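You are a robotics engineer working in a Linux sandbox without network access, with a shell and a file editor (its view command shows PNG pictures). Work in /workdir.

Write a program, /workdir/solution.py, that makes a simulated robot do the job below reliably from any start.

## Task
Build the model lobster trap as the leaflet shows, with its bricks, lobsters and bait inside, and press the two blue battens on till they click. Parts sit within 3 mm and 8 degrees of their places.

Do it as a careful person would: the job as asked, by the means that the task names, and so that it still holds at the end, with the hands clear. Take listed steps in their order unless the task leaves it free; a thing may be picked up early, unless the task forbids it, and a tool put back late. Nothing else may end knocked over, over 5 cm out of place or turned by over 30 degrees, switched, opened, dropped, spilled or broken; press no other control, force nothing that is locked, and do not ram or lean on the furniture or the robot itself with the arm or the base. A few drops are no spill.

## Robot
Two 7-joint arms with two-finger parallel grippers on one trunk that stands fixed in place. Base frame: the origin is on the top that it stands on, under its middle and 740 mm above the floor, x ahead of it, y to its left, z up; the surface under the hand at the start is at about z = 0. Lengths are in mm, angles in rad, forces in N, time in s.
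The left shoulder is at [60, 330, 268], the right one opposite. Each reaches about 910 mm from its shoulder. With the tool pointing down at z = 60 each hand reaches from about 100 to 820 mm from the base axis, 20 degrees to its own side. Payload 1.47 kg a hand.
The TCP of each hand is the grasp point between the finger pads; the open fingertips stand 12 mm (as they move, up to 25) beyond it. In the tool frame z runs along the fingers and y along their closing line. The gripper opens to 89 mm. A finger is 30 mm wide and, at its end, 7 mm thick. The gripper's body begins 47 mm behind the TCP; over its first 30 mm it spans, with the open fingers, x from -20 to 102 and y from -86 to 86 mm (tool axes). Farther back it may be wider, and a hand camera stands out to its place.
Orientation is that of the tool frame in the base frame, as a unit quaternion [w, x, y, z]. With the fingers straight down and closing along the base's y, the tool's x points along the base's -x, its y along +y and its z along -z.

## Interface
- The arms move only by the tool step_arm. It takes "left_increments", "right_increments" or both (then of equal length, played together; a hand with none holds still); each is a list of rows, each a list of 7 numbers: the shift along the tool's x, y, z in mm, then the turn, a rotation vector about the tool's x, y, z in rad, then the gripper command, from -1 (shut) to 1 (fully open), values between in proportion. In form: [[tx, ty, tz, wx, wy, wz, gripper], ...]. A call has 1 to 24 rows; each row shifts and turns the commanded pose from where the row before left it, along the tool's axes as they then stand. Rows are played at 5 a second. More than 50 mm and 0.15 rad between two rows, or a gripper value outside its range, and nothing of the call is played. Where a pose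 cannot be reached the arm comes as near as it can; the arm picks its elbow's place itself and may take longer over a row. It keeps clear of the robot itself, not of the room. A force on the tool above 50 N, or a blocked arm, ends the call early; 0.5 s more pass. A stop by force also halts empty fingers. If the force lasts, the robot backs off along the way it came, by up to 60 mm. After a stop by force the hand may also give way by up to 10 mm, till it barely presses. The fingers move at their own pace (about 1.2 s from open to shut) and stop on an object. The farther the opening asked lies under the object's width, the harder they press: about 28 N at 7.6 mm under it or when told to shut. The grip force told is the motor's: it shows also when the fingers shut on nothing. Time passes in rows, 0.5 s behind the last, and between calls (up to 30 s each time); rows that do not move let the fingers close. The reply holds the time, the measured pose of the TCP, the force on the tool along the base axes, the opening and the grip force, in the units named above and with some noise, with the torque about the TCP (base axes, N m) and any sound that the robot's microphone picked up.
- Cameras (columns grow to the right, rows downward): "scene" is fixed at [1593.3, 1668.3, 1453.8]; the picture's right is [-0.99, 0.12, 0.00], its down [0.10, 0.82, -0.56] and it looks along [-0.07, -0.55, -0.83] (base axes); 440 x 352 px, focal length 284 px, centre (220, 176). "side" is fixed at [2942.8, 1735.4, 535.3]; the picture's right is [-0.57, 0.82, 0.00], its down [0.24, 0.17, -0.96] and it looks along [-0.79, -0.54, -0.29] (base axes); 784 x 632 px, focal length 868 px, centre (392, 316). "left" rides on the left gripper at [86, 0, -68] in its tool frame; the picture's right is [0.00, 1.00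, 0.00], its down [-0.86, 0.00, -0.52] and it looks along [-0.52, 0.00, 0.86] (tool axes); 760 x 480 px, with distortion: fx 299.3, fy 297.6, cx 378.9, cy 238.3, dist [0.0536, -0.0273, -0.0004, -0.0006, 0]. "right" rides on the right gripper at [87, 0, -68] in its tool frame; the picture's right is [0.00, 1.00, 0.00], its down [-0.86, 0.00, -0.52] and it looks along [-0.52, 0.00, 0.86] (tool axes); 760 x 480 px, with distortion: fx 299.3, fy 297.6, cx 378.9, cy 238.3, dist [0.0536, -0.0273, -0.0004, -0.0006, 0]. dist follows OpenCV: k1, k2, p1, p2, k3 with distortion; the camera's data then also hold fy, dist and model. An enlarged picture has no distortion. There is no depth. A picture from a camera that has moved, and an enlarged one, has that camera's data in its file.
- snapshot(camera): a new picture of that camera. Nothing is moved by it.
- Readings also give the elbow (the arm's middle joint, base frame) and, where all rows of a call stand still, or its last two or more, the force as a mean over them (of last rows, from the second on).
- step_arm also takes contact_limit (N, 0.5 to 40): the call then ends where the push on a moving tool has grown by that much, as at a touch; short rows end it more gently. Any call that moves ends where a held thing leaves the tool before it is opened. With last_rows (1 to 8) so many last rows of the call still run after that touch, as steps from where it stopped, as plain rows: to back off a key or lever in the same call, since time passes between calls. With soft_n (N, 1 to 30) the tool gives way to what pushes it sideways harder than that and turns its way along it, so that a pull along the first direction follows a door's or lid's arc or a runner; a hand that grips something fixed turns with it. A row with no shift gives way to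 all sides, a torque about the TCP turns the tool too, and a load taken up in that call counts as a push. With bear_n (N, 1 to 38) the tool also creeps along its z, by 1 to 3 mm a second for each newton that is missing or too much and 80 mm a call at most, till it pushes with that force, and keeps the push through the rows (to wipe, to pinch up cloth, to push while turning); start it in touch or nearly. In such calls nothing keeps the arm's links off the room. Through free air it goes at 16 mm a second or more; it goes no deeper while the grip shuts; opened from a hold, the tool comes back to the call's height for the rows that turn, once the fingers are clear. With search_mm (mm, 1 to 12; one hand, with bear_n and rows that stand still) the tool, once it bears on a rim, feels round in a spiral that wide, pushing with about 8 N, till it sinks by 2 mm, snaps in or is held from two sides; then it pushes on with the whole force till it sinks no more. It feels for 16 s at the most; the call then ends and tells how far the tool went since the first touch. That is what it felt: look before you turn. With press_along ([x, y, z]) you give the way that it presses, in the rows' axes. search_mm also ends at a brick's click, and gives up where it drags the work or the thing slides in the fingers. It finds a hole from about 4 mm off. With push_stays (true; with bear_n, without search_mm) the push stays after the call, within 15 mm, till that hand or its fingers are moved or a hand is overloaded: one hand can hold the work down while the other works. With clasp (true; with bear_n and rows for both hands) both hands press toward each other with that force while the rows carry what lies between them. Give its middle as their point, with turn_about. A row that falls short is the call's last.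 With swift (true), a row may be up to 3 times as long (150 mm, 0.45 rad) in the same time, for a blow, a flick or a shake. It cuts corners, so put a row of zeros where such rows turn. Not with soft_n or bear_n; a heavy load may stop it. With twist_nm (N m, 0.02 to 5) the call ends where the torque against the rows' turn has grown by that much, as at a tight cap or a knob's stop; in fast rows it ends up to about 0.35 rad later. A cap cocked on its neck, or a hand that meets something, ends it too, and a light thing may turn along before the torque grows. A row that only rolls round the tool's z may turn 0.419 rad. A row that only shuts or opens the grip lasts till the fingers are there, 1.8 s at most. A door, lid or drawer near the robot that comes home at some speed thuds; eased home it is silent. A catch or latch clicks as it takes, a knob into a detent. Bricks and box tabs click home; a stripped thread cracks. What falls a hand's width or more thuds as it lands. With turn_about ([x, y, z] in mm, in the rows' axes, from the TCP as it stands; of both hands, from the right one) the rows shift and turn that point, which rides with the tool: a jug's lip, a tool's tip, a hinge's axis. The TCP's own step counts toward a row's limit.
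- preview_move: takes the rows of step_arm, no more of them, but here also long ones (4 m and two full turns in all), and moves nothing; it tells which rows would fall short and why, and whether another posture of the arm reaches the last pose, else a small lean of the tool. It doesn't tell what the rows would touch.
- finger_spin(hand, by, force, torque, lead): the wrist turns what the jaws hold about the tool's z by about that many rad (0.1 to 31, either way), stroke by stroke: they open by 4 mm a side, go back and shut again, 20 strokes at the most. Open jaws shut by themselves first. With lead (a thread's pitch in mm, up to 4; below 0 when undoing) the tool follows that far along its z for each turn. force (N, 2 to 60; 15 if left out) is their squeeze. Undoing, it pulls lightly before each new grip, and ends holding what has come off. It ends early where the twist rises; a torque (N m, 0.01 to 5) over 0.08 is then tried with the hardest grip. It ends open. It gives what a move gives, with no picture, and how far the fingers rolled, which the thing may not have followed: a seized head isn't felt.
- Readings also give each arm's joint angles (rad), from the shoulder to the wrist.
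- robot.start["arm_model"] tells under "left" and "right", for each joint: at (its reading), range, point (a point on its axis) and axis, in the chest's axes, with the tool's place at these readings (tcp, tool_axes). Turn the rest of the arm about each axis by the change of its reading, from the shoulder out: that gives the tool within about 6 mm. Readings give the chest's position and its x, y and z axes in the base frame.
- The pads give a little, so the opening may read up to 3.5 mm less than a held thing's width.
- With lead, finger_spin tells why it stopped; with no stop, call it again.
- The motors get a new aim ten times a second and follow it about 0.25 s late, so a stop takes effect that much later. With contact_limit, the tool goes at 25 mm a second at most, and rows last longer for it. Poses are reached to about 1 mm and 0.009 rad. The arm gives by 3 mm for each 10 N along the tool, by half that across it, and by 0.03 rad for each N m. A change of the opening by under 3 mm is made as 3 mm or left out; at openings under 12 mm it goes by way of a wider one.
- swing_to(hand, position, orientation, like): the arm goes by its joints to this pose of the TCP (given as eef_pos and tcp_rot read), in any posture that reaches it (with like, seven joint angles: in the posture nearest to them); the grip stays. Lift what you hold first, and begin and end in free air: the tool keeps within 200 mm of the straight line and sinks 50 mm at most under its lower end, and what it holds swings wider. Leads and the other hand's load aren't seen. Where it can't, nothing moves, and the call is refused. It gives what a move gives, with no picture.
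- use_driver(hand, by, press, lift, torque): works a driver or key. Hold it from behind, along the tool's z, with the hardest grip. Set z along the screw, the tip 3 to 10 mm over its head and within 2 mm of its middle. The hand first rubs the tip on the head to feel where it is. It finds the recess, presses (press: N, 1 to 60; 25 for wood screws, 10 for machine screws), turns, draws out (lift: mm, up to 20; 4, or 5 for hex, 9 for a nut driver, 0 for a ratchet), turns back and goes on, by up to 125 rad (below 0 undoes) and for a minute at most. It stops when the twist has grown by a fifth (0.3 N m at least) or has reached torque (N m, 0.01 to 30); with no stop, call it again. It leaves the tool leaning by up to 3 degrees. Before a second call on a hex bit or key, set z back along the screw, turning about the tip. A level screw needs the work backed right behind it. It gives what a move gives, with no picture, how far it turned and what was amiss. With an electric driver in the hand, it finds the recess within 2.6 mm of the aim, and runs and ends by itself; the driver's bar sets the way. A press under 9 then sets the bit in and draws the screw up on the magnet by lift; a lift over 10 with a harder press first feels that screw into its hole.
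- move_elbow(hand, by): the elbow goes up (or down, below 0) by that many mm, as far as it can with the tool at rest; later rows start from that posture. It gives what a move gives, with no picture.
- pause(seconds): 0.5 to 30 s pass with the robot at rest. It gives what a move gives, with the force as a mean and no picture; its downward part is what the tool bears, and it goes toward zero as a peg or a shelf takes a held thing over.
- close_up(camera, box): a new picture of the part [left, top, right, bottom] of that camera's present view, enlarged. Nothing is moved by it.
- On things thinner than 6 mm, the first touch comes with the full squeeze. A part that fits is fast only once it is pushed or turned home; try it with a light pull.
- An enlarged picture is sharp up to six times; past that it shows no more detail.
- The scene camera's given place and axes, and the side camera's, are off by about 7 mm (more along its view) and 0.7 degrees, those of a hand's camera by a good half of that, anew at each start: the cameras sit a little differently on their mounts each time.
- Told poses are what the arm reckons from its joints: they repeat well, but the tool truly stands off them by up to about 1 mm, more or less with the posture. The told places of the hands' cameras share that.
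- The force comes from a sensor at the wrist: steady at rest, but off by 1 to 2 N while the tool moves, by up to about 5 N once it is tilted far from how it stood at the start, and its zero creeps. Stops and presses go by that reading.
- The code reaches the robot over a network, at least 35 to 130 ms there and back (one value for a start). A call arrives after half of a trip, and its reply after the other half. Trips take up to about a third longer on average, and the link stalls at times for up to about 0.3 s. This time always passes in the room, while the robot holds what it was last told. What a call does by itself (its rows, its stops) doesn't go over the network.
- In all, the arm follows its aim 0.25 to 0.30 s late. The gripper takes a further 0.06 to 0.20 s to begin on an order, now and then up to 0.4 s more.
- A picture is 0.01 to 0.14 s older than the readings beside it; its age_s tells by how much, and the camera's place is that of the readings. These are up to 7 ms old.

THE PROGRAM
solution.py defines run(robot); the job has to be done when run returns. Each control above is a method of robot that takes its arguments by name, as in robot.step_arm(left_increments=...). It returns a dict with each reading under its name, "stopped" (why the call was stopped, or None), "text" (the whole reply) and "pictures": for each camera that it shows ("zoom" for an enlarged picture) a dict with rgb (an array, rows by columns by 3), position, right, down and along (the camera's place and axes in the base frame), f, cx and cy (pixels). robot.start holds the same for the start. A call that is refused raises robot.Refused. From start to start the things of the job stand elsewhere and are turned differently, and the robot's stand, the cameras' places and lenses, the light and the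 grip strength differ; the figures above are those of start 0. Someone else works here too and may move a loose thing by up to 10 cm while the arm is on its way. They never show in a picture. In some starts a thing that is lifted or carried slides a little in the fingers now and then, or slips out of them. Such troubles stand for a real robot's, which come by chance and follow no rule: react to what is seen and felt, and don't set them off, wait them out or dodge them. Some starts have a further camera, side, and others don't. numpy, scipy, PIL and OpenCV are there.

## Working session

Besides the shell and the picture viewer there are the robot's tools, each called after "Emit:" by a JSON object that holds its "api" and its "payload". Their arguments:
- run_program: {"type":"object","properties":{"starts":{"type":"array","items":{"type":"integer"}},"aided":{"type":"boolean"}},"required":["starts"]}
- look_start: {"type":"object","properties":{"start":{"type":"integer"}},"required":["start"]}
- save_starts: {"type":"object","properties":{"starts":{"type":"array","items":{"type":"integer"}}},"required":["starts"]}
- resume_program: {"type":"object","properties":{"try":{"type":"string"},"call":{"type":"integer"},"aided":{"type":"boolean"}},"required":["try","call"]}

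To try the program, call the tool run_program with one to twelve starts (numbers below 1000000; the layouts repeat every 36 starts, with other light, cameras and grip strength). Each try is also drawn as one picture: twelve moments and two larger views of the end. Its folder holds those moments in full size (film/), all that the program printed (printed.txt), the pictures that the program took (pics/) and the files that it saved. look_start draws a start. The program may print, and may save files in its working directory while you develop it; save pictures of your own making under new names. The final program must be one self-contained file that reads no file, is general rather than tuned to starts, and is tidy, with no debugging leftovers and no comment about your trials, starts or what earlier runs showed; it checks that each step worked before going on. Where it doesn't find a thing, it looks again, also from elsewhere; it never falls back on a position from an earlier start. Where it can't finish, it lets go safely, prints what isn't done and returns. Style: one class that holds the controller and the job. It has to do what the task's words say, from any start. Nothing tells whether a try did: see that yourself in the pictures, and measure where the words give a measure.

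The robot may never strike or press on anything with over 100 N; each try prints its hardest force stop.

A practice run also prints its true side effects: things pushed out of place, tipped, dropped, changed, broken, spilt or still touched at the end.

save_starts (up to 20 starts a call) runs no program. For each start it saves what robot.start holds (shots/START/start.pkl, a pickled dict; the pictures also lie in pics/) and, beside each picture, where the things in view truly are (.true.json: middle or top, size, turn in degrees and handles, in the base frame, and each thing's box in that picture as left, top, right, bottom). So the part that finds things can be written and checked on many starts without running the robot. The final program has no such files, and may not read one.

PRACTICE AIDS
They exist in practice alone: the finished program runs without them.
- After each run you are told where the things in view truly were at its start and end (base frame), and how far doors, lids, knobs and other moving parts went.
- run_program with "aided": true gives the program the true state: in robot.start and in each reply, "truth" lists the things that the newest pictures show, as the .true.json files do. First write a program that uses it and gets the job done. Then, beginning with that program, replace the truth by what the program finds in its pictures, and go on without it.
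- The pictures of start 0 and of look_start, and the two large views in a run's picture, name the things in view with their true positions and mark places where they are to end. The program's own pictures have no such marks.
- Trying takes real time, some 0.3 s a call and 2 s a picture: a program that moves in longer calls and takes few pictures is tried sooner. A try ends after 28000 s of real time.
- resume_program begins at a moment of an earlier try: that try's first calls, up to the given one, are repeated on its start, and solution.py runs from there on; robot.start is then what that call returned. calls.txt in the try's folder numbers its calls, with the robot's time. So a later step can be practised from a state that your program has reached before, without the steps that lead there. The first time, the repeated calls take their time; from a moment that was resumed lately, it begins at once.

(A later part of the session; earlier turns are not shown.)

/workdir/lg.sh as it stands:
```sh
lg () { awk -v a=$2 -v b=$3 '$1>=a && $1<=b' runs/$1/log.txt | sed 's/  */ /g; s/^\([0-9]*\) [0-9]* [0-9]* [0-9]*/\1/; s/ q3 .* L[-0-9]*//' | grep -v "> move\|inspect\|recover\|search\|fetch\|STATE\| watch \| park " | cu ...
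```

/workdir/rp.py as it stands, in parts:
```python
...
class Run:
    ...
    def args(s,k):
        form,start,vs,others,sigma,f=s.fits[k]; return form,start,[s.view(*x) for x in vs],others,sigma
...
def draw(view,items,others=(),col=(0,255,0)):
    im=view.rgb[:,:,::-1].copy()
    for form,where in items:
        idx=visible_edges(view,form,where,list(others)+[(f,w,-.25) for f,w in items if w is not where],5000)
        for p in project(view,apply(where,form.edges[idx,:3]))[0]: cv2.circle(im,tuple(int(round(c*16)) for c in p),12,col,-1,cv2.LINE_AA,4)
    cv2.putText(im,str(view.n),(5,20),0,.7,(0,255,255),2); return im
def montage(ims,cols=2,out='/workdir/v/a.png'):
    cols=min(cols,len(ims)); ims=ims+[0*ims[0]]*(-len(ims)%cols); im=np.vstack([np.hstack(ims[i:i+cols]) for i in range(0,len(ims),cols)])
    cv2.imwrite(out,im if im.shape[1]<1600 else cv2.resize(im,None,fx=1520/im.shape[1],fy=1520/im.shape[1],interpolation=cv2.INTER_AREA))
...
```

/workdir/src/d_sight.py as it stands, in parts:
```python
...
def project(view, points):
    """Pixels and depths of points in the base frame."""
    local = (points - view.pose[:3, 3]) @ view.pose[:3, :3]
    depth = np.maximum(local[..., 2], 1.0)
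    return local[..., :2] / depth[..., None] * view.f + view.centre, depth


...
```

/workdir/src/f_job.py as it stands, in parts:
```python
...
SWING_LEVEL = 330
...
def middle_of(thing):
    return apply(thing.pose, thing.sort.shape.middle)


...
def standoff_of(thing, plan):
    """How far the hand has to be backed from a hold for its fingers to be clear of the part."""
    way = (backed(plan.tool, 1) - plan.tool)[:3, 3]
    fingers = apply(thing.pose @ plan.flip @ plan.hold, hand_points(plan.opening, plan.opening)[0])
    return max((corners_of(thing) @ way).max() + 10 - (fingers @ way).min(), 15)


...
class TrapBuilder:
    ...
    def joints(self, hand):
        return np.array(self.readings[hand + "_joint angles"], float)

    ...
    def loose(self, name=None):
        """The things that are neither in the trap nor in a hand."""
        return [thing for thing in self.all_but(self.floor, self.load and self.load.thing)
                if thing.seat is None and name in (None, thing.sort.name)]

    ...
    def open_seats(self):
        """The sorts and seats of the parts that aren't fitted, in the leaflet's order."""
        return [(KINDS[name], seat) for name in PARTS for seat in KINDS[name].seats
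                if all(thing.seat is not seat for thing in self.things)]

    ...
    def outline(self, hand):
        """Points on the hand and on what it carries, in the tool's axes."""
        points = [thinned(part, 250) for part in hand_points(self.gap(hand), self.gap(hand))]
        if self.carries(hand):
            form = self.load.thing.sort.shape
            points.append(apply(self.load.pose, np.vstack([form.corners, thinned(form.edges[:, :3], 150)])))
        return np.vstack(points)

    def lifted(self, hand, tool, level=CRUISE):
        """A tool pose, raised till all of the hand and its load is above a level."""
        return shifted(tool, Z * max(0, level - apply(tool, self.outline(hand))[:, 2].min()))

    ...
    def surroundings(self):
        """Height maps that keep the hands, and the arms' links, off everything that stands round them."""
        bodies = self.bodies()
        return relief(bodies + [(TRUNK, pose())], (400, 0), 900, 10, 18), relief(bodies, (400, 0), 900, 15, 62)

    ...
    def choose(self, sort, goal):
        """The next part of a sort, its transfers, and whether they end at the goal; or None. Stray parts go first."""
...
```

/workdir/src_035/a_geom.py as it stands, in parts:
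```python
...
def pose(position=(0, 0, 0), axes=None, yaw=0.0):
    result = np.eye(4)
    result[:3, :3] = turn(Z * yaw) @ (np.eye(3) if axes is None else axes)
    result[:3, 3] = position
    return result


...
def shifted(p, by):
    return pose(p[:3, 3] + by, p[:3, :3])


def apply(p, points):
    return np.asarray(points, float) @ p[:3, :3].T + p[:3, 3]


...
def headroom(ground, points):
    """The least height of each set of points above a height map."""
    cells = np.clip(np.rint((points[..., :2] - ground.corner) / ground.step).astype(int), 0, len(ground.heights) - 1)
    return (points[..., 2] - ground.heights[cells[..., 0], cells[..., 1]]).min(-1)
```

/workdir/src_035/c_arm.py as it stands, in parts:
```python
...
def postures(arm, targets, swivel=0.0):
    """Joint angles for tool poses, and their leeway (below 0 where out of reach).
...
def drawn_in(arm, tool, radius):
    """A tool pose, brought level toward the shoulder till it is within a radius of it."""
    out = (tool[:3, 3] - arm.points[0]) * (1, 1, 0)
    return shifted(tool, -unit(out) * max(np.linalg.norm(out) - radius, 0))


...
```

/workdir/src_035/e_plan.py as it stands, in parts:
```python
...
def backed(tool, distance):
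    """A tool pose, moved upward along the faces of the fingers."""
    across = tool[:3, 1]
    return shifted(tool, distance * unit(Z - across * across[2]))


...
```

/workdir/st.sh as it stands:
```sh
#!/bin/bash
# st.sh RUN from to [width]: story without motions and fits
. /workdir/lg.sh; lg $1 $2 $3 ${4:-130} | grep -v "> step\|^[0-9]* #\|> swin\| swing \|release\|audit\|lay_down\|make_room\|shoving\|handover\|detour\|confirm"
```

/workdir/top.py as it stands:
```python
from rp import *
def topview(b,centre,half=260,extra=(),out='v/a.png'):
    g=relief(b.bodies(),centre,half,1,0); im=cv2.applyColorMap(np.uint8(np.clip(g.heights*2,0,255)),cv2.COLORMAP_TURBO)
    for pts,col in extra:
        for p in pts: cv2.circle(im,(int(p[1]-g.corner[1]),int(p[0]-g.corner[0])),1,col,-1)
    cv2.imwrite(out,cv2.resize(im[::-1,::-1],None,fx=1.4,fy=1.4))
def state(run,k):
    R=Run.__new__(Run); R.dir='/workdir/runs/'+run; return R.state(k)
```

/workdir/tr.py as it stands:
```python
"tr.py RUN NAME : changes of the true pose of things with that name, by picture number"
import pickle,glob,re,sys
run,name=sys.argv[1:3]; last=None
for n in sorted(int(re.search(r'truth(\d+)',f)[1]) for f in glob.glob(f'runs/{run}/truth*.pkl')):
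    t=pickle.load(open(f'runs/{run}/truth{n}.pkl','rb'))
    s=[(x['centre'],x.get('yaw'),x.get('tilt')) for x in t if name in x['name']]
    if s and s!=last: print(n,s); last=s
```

View /workdir/v/a.png

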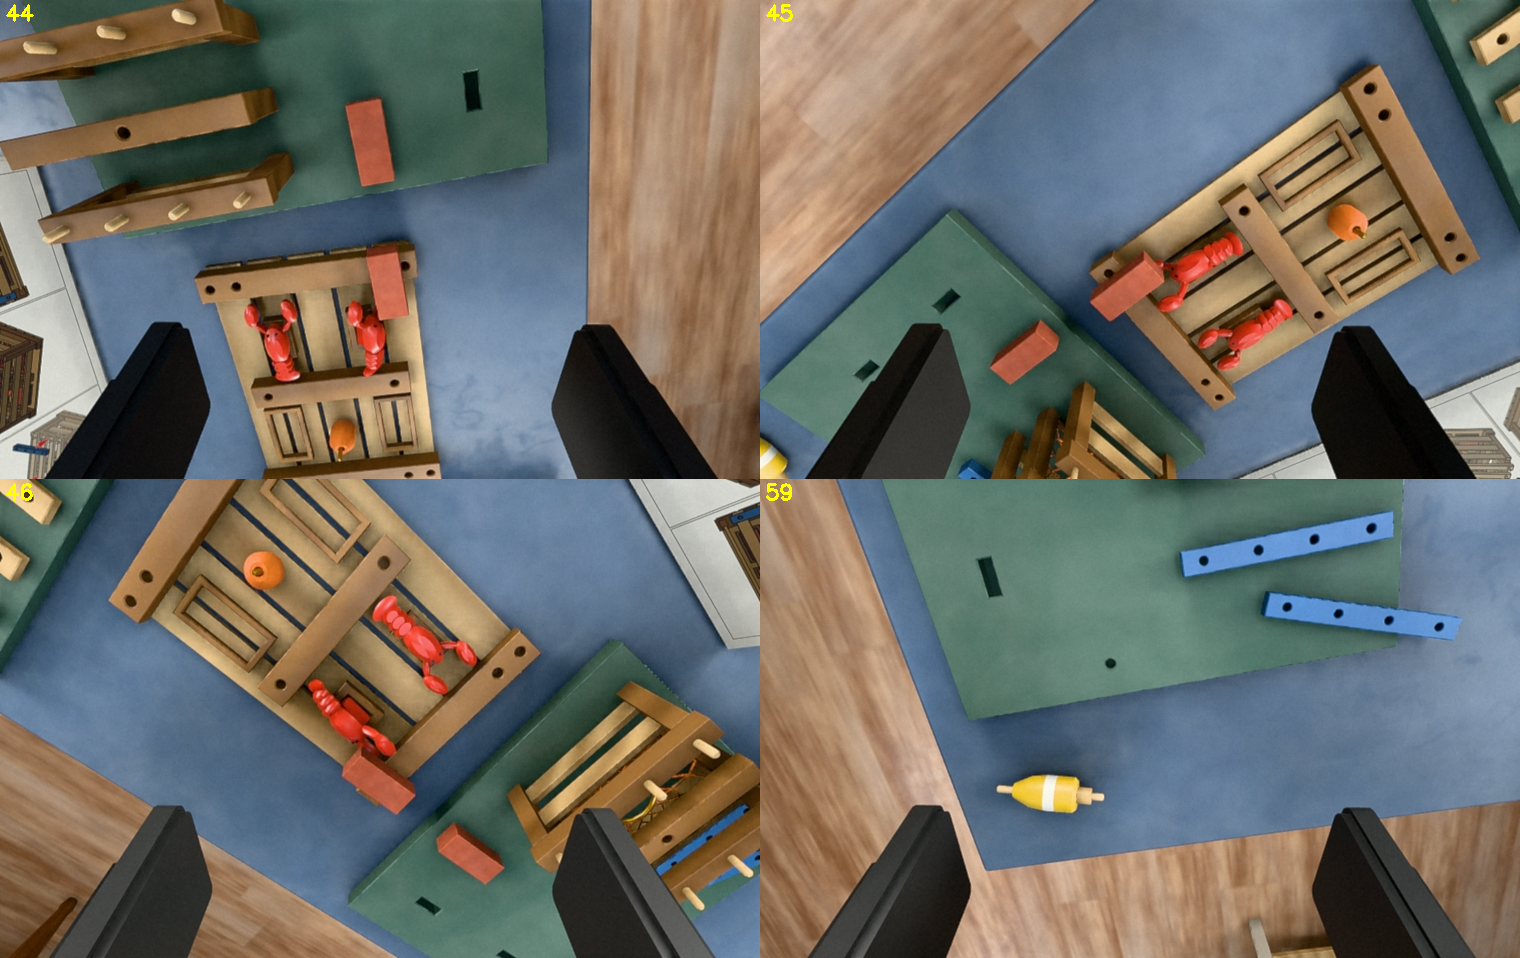

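```bash
cd /workdir && ./st.sh 036_start273 84 156 150 | head -40; python tr.py 036_start273 "toy lobster" | tail -8; grep -n "^9[0-9] \|^100 " runs/036_start273/log.txt | sed 's/  */ /g' | cut -c1-140 | tail -12
```

```text
84 SETBACK the lobster slipped out of the fingers
86 review [558.5 41.1 176.1]
92 locate #44 lobster [28, 29, 30] 0.65/1.00[526. -13. 12.]
92 plan left 0.95 21 31 [526.31 -12.67 12.16] z [-0.06 0.02 -1. ] to [487.21 -87.84 17.85] z [-0. -0. -1.] True
92 pick True
100 SETBACK the fingers didn't get hold of the lobster
102 review [526.31 -12.67 12.16]
115 plan right 0.57 21 26 [527.21 -11.76 11.86] z [-0. -0. -1.] to [488.09 -87.58 17.85] z [-0. -0. -1.] True
115 pick True
123 SETBACK the lobster isn't where it was
125 review [527.21 -11.76 11.86]
132 plan right 1.06 21 31 [527.28 -11.73 11.7 ] z [-0. -0. -1.] to [488.16 -87.79 17.85] z [-0. -0. -1.] True
132 pick True
137 SETBACK the lobster isn't where it was
139 review [527.28 -11.73 11.7 ]
146 plan right 1.55 21 31 [527.29 -11.79 11.76] z [ 0.26 0.01 -0.97] to [488.16 -87.67 17.85] z [-0.25 -0.06 -0.97] True
146 pick True
155 SETBACK the fingers didn't get hold of the lobster
0 [([635.0, 90.0, 21.0], 90.0, 0), ([635.0, 200.0, 21.0], 90.0, 0)]
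28 [([635.0, 90.0, 21.0], 90.0, 0), ([526.0, -13.0, 12.0], 3.0, 180)]
33 [([635.0, 90.0, 21.0], 90.0, 0), ([527.0, -12.0, 12.0], 3.0, 180)]
48 [([635.0, 90.0, 21.0], 90.0, 0), ([531.0, -10.0, 12.0], 6.0, 180)]
53 [([635.0, 90.0, 21.0], 90.0, 0), ([533.0, -13.0, 12.0], 6.0, 180)]
58 [([635.0, 90.0, 21.0], 90.0, 0), ([534.0, -14.0, 12.0], 6.0, 180)]
63 [([635.0, 90.0, 21.0], 90.0, 0), ([534.0, -13.0, 12.0], 7.0, 180)]
68 [([635.0, 90.0, 21.0], 90.0, 0), ([535.0, -14.0, 12.0], 7.0, 180)]
149:92 262 66 519 pick True
150:93 269 66 524 > step l 15 [519.3 -14.1 154.2] e [-0.6 -0.2 0.1] F [ 0.2 0. -0.3] g 31.1 q3 -0.01 q7 0.68 L81 
151:93 269 66 524 watch right lobster [487.33 -87.82 15. ] [-8. 0. 30.48]
152:94 269 66 526 #45 lobster [31] sh 0.68 ti 1.00 n 249 d [ 0.35 0.3 -0.01] deg [-0. 0.02 -0.42]
153:95 274 66 529 > step l 19 8 [520.5 -14. 60.9] e [0.3 0.1 0.8] F [ 0. -0.1 -0.2] g 31.1 q3 0.00 q7 0.66 L71 
154:96 274 66 530 #46 lobster [32] sh 0.64 ti 1.00 n 263 d [ 0.36 -0.26 -0.05] deg [-0. -0.02 -0.02]
155:97 275 66 531 > step l 2 8 [520.4 -14.4 56. ] e [-0.2 0.4 -0.4] F [ 0.3 -0.4 -0.3] g 31.1 q3 -0.00 q7 0.67 L71 
156:98 276 66 533 > step l 5 8 [520.1 -12.7 38.9] e [-0.3 -0.9 1.3] F [ 0.3 0. -0.3] g 31.1 q3 -0.03 q7 0.64 L69 
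157:99 278 66 535 > step l 1 [520.4 -12.8 40.7] e [-0.1 -0.9 -0.5] F [-0.3 0.7 1.8] g 8.1 q3 -0.03 q7 0.64 L69 
158:100 280 66 537 > step l 1 [520.5 -13.1 39.7] e [ 0. -0.5 0.5] F [ 0.3 -0.1 -0.3] g 30.7 q3 -0.03 q7 0.64 L69 
159:100 280 66 537 SETBACK the fingers didn't get hold of the lobster
160:100 280 66 537 recover
```

```bash
cd /workdir && cat > t62.py <<'EOF'
"zoomed crops: t62.py RUN k"
from rp import *
R=Run(sys.argv[1]); ims=[]
for k in map(int,sys.argv[2:]):
    form,start,vs,others,sigma=R.args(k); p=R.fits[k][5].pose
    for v in vs:
        c,d=project(v,apply(p,form.middle)); h=int(form.radius*1.3*v.f/d)
        for im in (v.rgb[:,:,::-1].copy(),draw(v,[(form,p)],others)):
            ims.append(cv2.resize(cv2.getRectSubPix(im,(2*h,2*h),tuple(map(float,c))),(300,300),interpolation=cv2.INTER_CUBIC))
montage(ims,4)
EOF
python t62.py 036_start273 44 46
```

```text
(no output)
```

View /workdir/v/a.png

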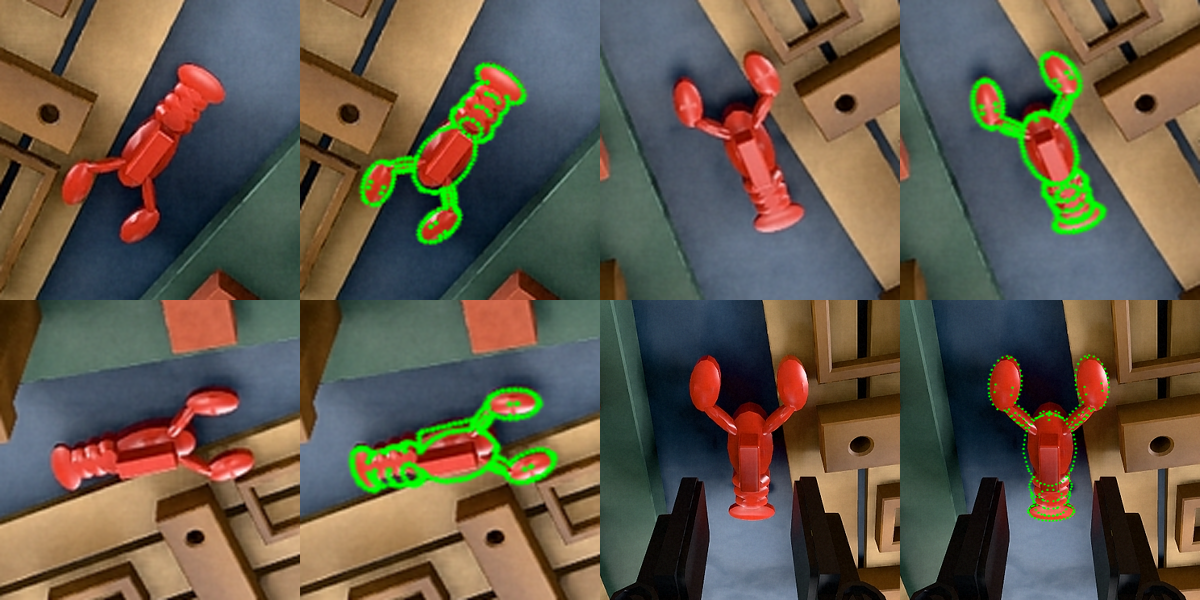

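```bash
cd /workdir && ./st.sh 036_start275 50 58 150 | head; ./st.sh 036_start275 89 300 150 | grep -v "review\|pick True" | head -50; python tr.py 036_start275 "toy lobster" | sed 's/(\[307.0, 308.0, 21.0\], 135.0, 0)//' | awk 'NR<8 || NR%3==0' | head -30
```

```text
56 SETBACK swing_to was refused: it found no way there; nothing moved
89 insert
89 FORCED DROP
92 SETBACK the lobster slipped out of the fingers
102 locate #40 lobster [28, 29, 30] 0.60/1.00[373. 72. 12.]
102 plan left 0.74 21 26 [373.11 72.29 12.1 ] z [ 0.07 -0.01 -1. ] to [397.56 -13.61 17.85] z [-0. -0. -1.] True
112 insert
118 lower [405.33 -5.32 42.68] False
124 lower [406.05 -4.38 40.99] True
132 lower [404.7 -1.64 37.91] True
137 SETBACK the lobster doesn't go into its seat
146 insert
154 lower [406.8 -3.64 33.62] False
160 lower [407.54 -3.81 33.41] False
166 lower [407.21 -3.73 33.39] False
169 SETBACK the lobster doesn't go into its seat
178 insert
186 lower [406.71 -4.09 33.17] False
192 lower [406.66 -3.99 32.83] False
198 lower [406.71 -4.07 32.8 ] False
201 SETBACK the lobster doesn't go into its seat
203 set_down [375.04 72.53 8.54]
223 plan left 0.61 21 26 [374.06 72.44 11.6 ] z [ 0.08 0.02 -1. ] to [398.76 -15.89 17.85] z [-0. -0. -1.] True
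232 SETBACK the fingers didn't get hold of the lobster
240 plan left 1.32 21 26 [375.67 72.85 12.29] z [ 0.08 -0.01 -1. ] to [398.82 -15.83 17.85] z [-0. -0. -1.] True
249 SETBACK the fingers didn't get hold of the lobster
257 plan left 1.47 21 26 [375.57 72.55 12.08] z [-0.18 -0.01 -0.98] to [398.75 -15.97 17.85] z [-0.16 -0.2 -0.97] True
266 SETBACK the fingers didn't get hold of the lobster
274 plan left 1.68 21 26 [375.46 71.55 12.43] z [ 0.07 -0.03 -1. ] to [398.83 -16.22 17.85] z [-0. -0. -1.] True
283 insert
289 lower [403.91 -11.05 43.58] False
295 lower [404.19 -10.75 43.68] True
298 SETBACK the lobster slipped out of the fingers
0 [([385.0, 230.0, 21.0], 135.0, 0), ]
28 [([373.0, 73.0, 12.0], -179.0, 178), ]
33 [([397.0, -13.0, 152.0], -129.0, 178), ]
35 [([398.0, -15.0, 37.0], -129.0, 176), ]
37 [([397.0, -14.0, 36.0], -130.0, 179), ]
39 [([397.0, -13.0, 39.0], -131.0, 180), ]
41 [([374.0, 73.0, 157.0], -180.0, 175), ]
46 [([397.0, -14.0, 38.0], -130.0, 178), ]
50 [([399.0, -14.0, 36.0], -129.0, 178), ]
55 [([398.0, -13.0, 153.0], -129.0, 178), ]
61 [([398.0, -15.0, 36.0], -129.0, 177), ]
81 [([376.0, 72.0, 12.0], 180.0, 178), ]
90 [([399.0, -16.0, 37.0], -129.0, 177), ]
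```

```bash
cd /workdir && . ./lg.sh; lg 036_start275 52 57 200 | tail -8; ./st.sh 036_start265 490 530 150 | grep -v "review\|pick True" | head -14;  ./st.sh 036_start280 455 500 150 | grep -v "review\|pick True" | head -22; ls runs/036_start265/state* runs/036_start280/state* | sed 's/.*start//' | sort -t e -k2 -n | tail -8 | tr '\n' ' '
```

```text
52 > step r 24 [282. 227.4 168.9] e [ 63.8 -4.3 -16.5] F [ 0.6 -0.1 0.3] g 34.3 
53 > step r 6 [239.7 275.9 152.5] e [-0.3 0.3 -0.1] F [ 0.1 -0.1 0.3] g 34.3 
55 > step l 2 [-20.6 789.8 489.7] e [-0.6 0.2 0.3] F [-0.1 -0.3 0.1] g 88.9 
55 swing left [450.27 317.52 384.76] 0.0
56 SETBACK swing_to was refused: it found no way there; nothing moved
57 #22 bead [18] sh 0.93 ti 0.99 n 76 d [ 0.75 -0.74 0.01] deg [0. 0. 0.]
494 lower [463.61 -43.43 137.03] False
500 press 
510 DONE batten
516 plan none
516 HINDRANCES batten []
516 HINDRANCES batten None
516 SETBACK the fingers can't get at the batten or its seat
525 plan none
525 HINDRANCES batten []
525 HINDRANCES batten None
525 SETBACK the fingers can't get at the batten or its seat
460 lower [431.91 -31.96 129.12] False
466 DONE lath
474 plan left 0.34 30 40 [558.73 376.41 52.84] z [ 0. 0. -1.] to [485.84 -29.14 137. ] z [-0. -0. -1.] True
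486 insert
486 FORCED DROP
489 SETBACK the buoy slipped out of the fingers
497 locate #245 buoy [165, 166, 167] 0.74/1.00[443. 113. 15.]
497 plan none
497 HINDRANCES buoy []
497 HINDRANCES buoy None
497 SETBACK the fingers can't get at the buoy or its seat
265/state549.pkl 280/state553.pkl 265/state557.pkl 280/state561.pkl 265/state565.pkl 265/state573.pkl 265/state581.pkl 265/state589.pkl 
```

```bash
cd /workdir && cat > t63.py <<'EOF'
from top import *
ims=[]
for run,k in zip(sys.argv[1::2],sys.argv[2::2]):
    b=state(run,int(k)); sort,seat=b.open_seats()[0]; t=b.loose(sort.name)[0]; print(t.stray,middle_of(t),t.pose[:3,:3].T)
    topview(b,middle_of(t),extra=[(apply(t.pose,t.sort.skin),(255,255,255))]); ims.append(cv2.imread('v/a.png'))
montage(ims)
EOF
python t63.py 036_start265 549 036_start280 553; grep -E "FORCED|batten.*(plan|SETB)|(locate|fallen).*batten" runs/036_start265/log.txt | sed 's/  */ /g' | cut -c1-150 | head
```

```text
True [477.12 -66.81  10.54] [[-0.99  0.13 -0.05]
 [ 0.04  0.62  0.78]
 [ 0.13  0.77 -0.62]]
True [442.49 112.57  15.04] [[ 0.    0.   -1.  ]
 [-0.02 -1.   -0.  ]
 [-1.    0.02 -0.  ]]
45 117 53 348 locate #18 batten [12, 13, 14] 0.84/0.90[435. 464. 23.] 0.73/0.58[435. 414. 24.]
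45 117 55 357 locate #19 batten [15, 16, 17] 0.14/0.00[ 631. -164. 29.] 0.14/0.00[ 585. -165. 29.] 0.13/0.00[ 377. -210. 9.]
170 367 77 700 FORCED DROP
313 642 105 1067 FORCED DROP
449 888 136 1402 FORCED DROP
461 913 139 1438 locate #233 batten [158, 159, 160] 0.27/0.74[614. -78. 5.] 0.20/0.00[638. 143. 22.] 0.10/0.00[ 574. -142. 23.]
461 913 144 1452 fallen #234 batten [158, 159, 160] 0.17/0.65[609. -53. 67.] 0.11/0.67[616. -63. 48.]
467 933 150 1485 locate #237 batten [161, 162, 163] 0.93/1.00[477. -70. 7.] 0.22/0.70[503. -84. 23.]
```

View /workdir/v/a.png

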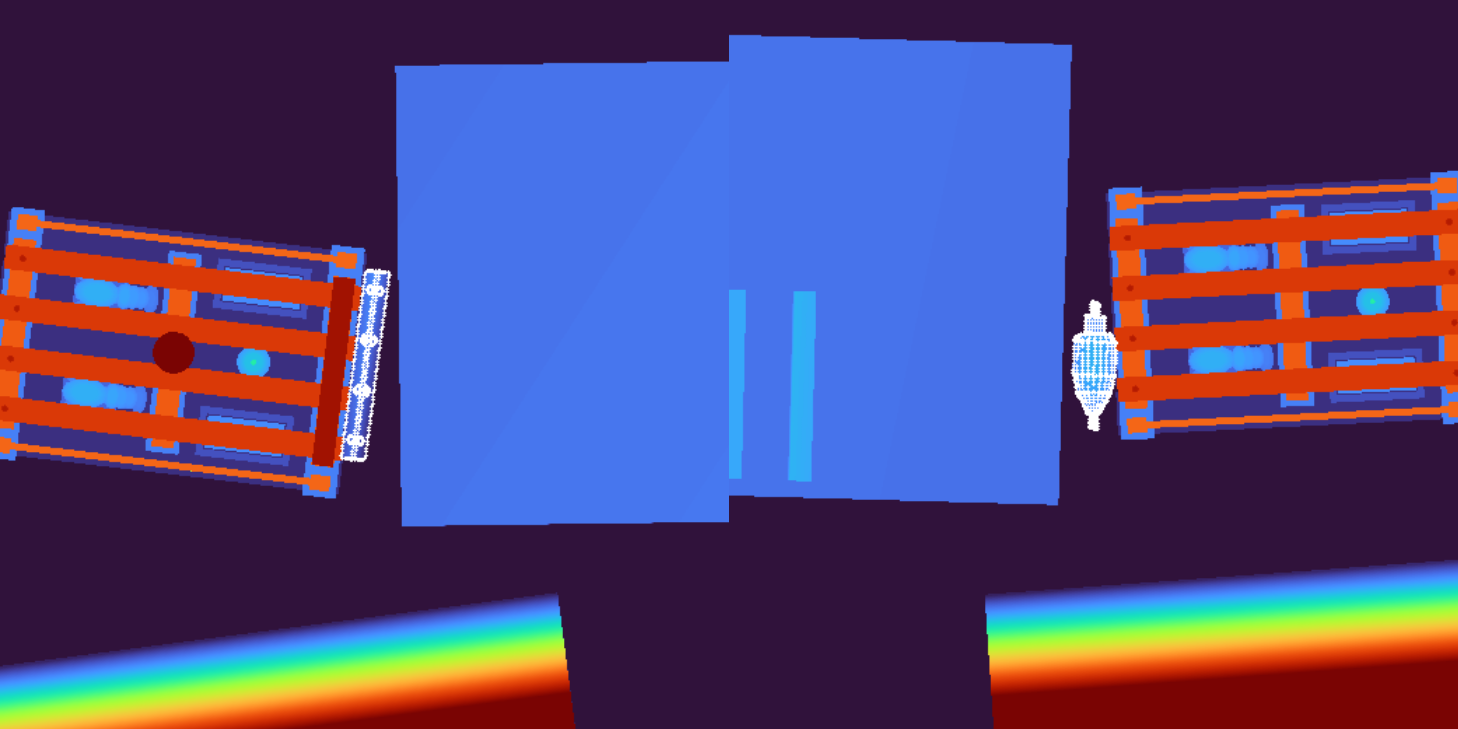

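```bash
cd /workdir && grep -h "^def hand_points" -A10 src/*.py; grep -h "^def relief" -A32 src/*.py; grep -h "^def postures" -A28 src/*.py;  grep -h "^def drawn_in" -A8 src/*.py; sed -n 67,106p src/f_job.py; sed -n 45,128p src/z_dev.py | cut -c1-200
```

```text
def hand_points(gap, opened):
    """Points on the fingers, and points on the rest of the hand."""
    return surface(finger_solids(gap, opened), 3.0), surface(body_solids(opened) + CAMERA_SOLIDS, 9.0)


def arm_of(model, chest):
    """An arm's joints in the base frame, at the readings of its model."""
    return Record(at=np.array(model["at"]), range=np.array(model["range"]), points=apply(chest, model["point"]),
                  axes=unit(np.array(model["axis"]) @ chest[:3, :3].T),
                  tool=chest @ pose(model["tcp"], upright(np.transpose(model["tool_axes"]))))

def relief(bodies, middle, half, step, growth):
    """The height of the table and of bodies (shape, pose) round a point; the bodies are widened by growth."""
    corner, count = np.asarray(middle[:2], float) - half, int(2 * half / step) + 1
    heights = np.zeros((count, count))
    for form, where in bodies:
        for part in form.solids:
            corners = apply(where, part.corners)
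            low = np.clip(np.ceil((corners[:, :2].min(0) - growth - corner) / step), 0, count).astype(int)
            high = np.clip(np.floor((corners[:, :2].max(0) + growth - corner) / step) + 1, 0, count).astype(int)
            if (high > low).all():
                normals = part.planes[:, :3] @ where[:3, :3].T
                level = normals @ where[:3, 3] - part.planes[:, 3] + growth * np.hypot(normals[:, 0], normals[:, 1])
                x, y = (corner[k] + step * np.arange(low[k], high[k]) for k in (0, 1))
                rise = np.where(np.abs(normals[:, 2]) < 1e-5, 1e-5, normals[:, 2])
                z = (level - x[:, None, None] * normals[:, 0] - y[:, None] * normals[:, 1]) / rise
                top = np.minimum(z[..., rise > 0].min(2), corners[:, 2].max())
                patch = heights[low[0]:high[0], low[1]:high[1]]
                patch[:] = np.maximum(patch, np.where(top >= z[..., rise < 0].max(2), top, 0))
    return Record(corner=corner, step=step, heights=heights)


def headroom(ground, points):
    """The least height of each set of points above a height map."""
    cells = np.clip(np.rint((points[..., :2] - ground.corner) / ground.step).astype(int), 0, len(ground.heights) - 1)
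    return (points[..., 2] - ground.heights[cells[..., 0], cells[..., 1]]).min(-1)
def postures(arm, targets, swivel=0.0):
    """Joint angles for tool poses, and their leeway (below 0 where out of reach).
    The elbow is on top, or swivelled outward by a roll of the upper arm."""
    offset = targets[:, :3, 3] - 150 * targets[:, :3, 2] - arm.points[1]
    joints = np.tile([0, 0.2, swivel, 1.7, 0, 1.3, 0], (len(targets), 1))
    joints[:, 0] = np.arctan2(offset[:, 1], offset[:, 0]) * arm.axes[0, 2]
    free = [0, 1, 3, 4, 5]
    for _ in range(16):
        tools, points, axes = arm_state(arm, joints)
        along = tools[:, None, :3, 2]
        miss = np.c_[(targets - tools)[:, :3, 3] / 300, (targets - tools)[:, :3, 2]]
        slope = np.dstack([np.cross(axes, tools[:, None, :3, 3] - points) / 300, np.cross(axes, along)])[:, free]
        step = np.linalg.solve(slope @ slope.transpose(0, 2, 1) + 2e-3 * np.eye(5), slope @ miss[..., None])[..., 0]
        joints[:, free] += step / np.maximum(1, np.abs(step).max(1, keepdims=True) / 0.35)
    tools, _, axes = arm_state(arm, joints)
    joints[:, 6] = np.arctan2((np.cross(tools[:, :3, 0], targets[:, :3, 0]) * axes[:, 6]).sum(1),
                              (tools[:, :3, 0] * targets[:, :3, 0]).sum(1))
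    return joints, np.where(np.abs(miss).max(1) < 0.005, leeway(arm, joints), -1)


def follow(arm, joints, path):
    """The joint angles along a path when the joints move as little as they can; None if the arm can't follow."""
    result = []
    for target in path:
        for _ in range(8):
            (tool,), (points,), (axes,) = arm_state(arm, joints[None])
            miss = np.r_[(target - tool)[:3, 3] / 300, turn_vector(target[:3, :3] @ tool[:3, :3].T)]
            slope = np.c_[np.cross(axes, tool[:3, 3] - points) / 300, axes]
            joints = joints + slope @ np.linalg.solve(slope.T @ slope + 2e-4 * np.eye(6), miss)
def drawn_in(arm, tool, radius):
    """A tool pose, brought level toward the shoulder till it is within a radius of it."""
    out = (tool[:3, 3] - arm.points[0]) * (1, 1, 0)
    return shifted(tool, -unit(out) * max(np.linalg.norm(out) - radius, 0))


def glide(start, end, step, winding=0):
    """Poses from start to end in even rows; winding adds whole turns to the roll about the tool's z."""
    axis = np.cross(start[:3, 2], end[:3, 2])
    def __init__(self, robot):
        start = robot.start
        chest = pose(start["chest position"], upright(np.transpose(start["chest axes"])))
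        self.robot = robot
        self.readings = dict(start)
        self.arm = {hand: arm_of(start["arm_model"][hand], chest) for hand in HANDS}
        self.lens = {hand: start["pictures"][hand] for hand in HANDS}
        self.mount = {hand: np.zeros(6) for hand in HANDS}
        self.cast = {hand: np.zeros(2) for hand in HANDS}
        self.aim = {hand: self.tool(hand) for hand in HANDS}
        self.opening = dict.fromkeys(HANDS, OPEN)
        self.things = []
        self.floor = None
        self.assembly = KINDS["floor"].shape
        self.table = REACH
        self.bare_table = None
        self.load = None
        self.focus = MEETING
        self.shunned = []
        self.clicked = False
        self.jostled = False

    # ------------------------------------------------------------ readings and what is known

    def call(self, control, **arguments):
        """Uses one of the robot's controls, listens for a click, and notices a part that has left the fingers."""
        try:
            reply = getattr(self.robot, control)(**arguments)
        except self.robot.Refused as refusal:
            raise NoWay(f"{control} was refused: {refusal}") from refusal
        self.readings.update(reply)
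        heard = " ".join(line for line in reply["text"].splitlines() if line.startswith("heard"))
        self.clicked = self.clicked or "snap" in heard or "click" in heard
        load = self.load
        if load and self.readings[load.hand + "_finger_gap"] < load.gap / 2:
            self.load, self.focus = None, self.tool(load.hand)[:3, 3]
            self.forget([load.thing])
            raise Setback(f"the {load.thing.sort.name} slipped out of the fingers")
        return reply

    setattr(TrapBuilder, name, outer)
for _n in 'survey review search fetch pick hand_over handover detour insert lower press confirm watch park swing inspect release set_down recover stand_back audit clear_away lay_down make_room shove s
    _traced(_n)
class Dev(TrapBuilder):
    dropping = None
    def call(self, control, **a):
        class Spy:
            Refused = robot_.Refused
            def __getattr__(_, name):
                def go(**a):
                    try: r = getattr(robot_, name)(**a)
                    except robot_.Refused: _S.calls += 1; raise
                    self.readings.update(r); self.told(name, a, r); return r
                return go
        self.robot = Spy()
        if _S.calls > LIMIT: _log('LIMIT'); raise KeyboardInterrupt
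        return super().call(control, **a)
    def told(self, control, a, r):
        _S.calls += 1; _S.t = r.get('time_s', _S.t)
        extra = [l for l in r['text'].split('\n') if not l.startswith(('time_s', 'left_', 'right_', 'chest', 'left joints allow', 'right joints allow', 'hardest press'))]
        if control == 'close_up':
            if r.get('truth'): _pk.dump(r['truth'], open('truth%d.pkl' % _S.pics, 'wb'))
            if any(l.startswith('heard') for l in extra): _log('> look', extra)
        else:
            h = a.get('hand') or ('left' if 'left_increments' in a else 'right')
            _log('>', control[:4], h[0], len(a.get(h + '_increments', ())), a.get('contact_limit', a.get('by', '')), np.array(r[h + '_eef_pos']), 'e', twist_between(self.aim[h], self.tool(h))[:3].roun
    def calibrate(self, views):
        _S.quiet += 1
        try: super().calibrate(views)
        finally: _S.quiet -= 1
        _log('mount', *[m * (1, 1, 1, 1e3, 1e3, 1e3) for m in self.mount.values()], middle_of(self.floor), *self.cast.values())
    def choose(self, sort, goal):
        r = super().choose(sort, goal)
        if not r: _log('plan none'); return r
        thing, plans, final = r
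        for p in plans: _log('plan', p.hand, round(p.cost, 2), p.width, p.opening, middle_of(thing), 'z', p.tool[:3, 2], 'to', apply(p.goal, sort.shape.middle), 'z', (p.goal @ p.hold)[:3, 2], final)
        return thing, plans, final
    def insert(self):
        if DROP and DROP[0].isdigit(): DROP[:] = np.random.default_rng(int(abs(self.floor.pose[0, 3]) * 1000)).choice(PARTS[1:], int(DROP[0]), replace=False).tolist(); _log('TO DROP', DROP)
        if self.load.thing.sort.name in DROP:
            DROP.remove(self.load.thing.sort.name); self.dropping = np.random.default_rng(int(abs(self.floor.pose[0, 3]) * 100) + len(DROP)).uniform(0.2, 0.8)
        return super().insert()
    def lower(self, goal, feel_round):
        return super().lower(shifted(goal, turn(Z * _S.calls) @ X * OFFSET * 0 + turn(Z * len(self.built())) @ X * OFFSET), feel_round)
    def play(self, hand, path, **options):
        if self.dropping and self.carries(hand):
            k = int(self.dropping * len(path)) + 1; self.dropping = None; _log('FORCED DROP')
            super().play(hand, path[:k], **options); self.set_fingers(hand, self.load.width + 8); self.set_fingers(hand, 0)
        return super().play(hand, path, **options)
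    def state(self):
        return dict(things=[(t.sort.name, t.pose, t.seat, t.stray, t.sort is SIDED_BATTEN) for t in self.things], mount=self.mount, aim=self.aim, opening=self.opening, bare=np.packbits(self.bare_table
                    lens={h: {k: (v if k != 'rgb' else v.shape) for k, v in l.items()} for h, l in self.lens.items()}, arm=self.arm, readings={k: v for k, v in self.readings.items() if k.startswith(('
    def survey(self):
        if STATE is None: super().survey()
    def hindrances(self, thing, *a):
        r = super().hindrances(thing, *a)
        _log('HINDRANCES', thing.sort.name, r and [(e.sort.name, middle_of(e)) for e in r])
        return r
    def way_out(self, thing, plan):
        r = super().way_out(thing, plan)
        if r.any(): _log('WAYOUT', r)
        return r
    def secure(self, thing, seat):
        super().secure(thing, seat); _log('DONE', thing.sort.name)
    def advance(self):
        if not self.load: _pk.dump(self.state(), open('state%d.pkl' % (_S.calls + CALL0), 'wb')); _log('STATE', _S.calls + CALL0, 'rss', _rs.getrusage(0).ru_maxrss >> 10)
        if UNTIL in [sort.name for sort, _ in self.open_seats()[:1]]: raise KeyboardInterrupt
        super().advance()
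def run(robot):
    global robot_, CALL0
    robot_ = robot
    if STATE is None: b = Dev(robot)
    else:
        CALL0, s = min([(k, _pk.loads(__import__('base64').b64decode(v))) for k, v in STATE.items()], key=lambda e: sum(np.abs(np.subtract(e[1]['readings'][h + '_eef_pos'], robot.start[h + '_eef_pos']
        b.readings, b.arm, b.mount, b.aim, b.opening, b.load = dict(robot.start), s['arm'], s['mount'], s['aim'], s['opening'], None
        b.lens = {h: dict(l, rgb=np.zeros(l['rgb'], np.uint8)) for h, l in s['lens'].items()}
        b.bare_table = np.unpackbits(s['bare'])[:np.prod(s['bshape'])].reshape(s['bshape']) > 0
        b.table, b.cast, b.focus, b.shunned, b.clicked, b.jostled = s['table'], s['cast'], MEETING, [], False, False
        b.things = [Record(sort=SIDED_BATTEN if t[4:] == (True,) else KINDS[t[0]], pose=t[1], seat=None if t[2] is None else min(KINDS[t[0]].seats, key=lambda e: np.linalg.norm((e - t[2])[:2, 3])), st
        b.assembly = joined([(t.sort.shape, invert(b.floor.pose) @ t.pose) for t in b.built()])
    try: b.build()
    except KeyboardInterrupt: pass
    except Exception: _log(_tb.format_exc()); print(_tb.format_exc()[-600:])
    _log('END rss', _rs.getrusage(0).ru_maxrss >> 10)
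```

```bash
cd /workdir && cat > t64.py <<'EOF'
from top import *
b=state('036_start259',385); sort,seat=b.open_seats()[0]
thing,plans,final=b.choose(sort,b.floor.pose@seat); p=plans[0]; hand=p.hand; arm=b.arm[hand]; b.opening[hand]=p.opening
tool=b.lifted(hand,backed(p.tool,standoff_of(thing,p))); lack=15-headroom(b.surroundings()[0],apply(tool,b.outline(hand))); target=shifted(tool,Z*max(lack,0))
sw=drawn_in(arm,b.lifted(hand,target,SWING_LEVEL),570)
print(arm.range.T)
for t in (p.tool,target,sw): print(t[:3,3],*postures(arm,t[None]))
print(b.joints(hand))
EOF
python t64.py
```

```text
[[-3.05 -2.02 -3.05 -0.05 -3.05 -1.66 -3.05]
 [ 3.05  2.06  3.05  3.16  3.05  3.11  3.05]]
[ 580.63 -102.11  101.79] [[0.19 0.99 0.   0.99 0.51 1.76 1.54]] [0.49]
[626.81 -86.18 181.85] [[0.18 1.26 0.   0.3  0.57 2.11 1.76]] [-1.]
[ 583.58 -104.78  371.85] [[0.14 0.99 0.   0.3  0.67 2.36 1.92]] [-1.]
[ 0.92  0.3  -0.68  1.66  0.03  1.26  1.64]
```

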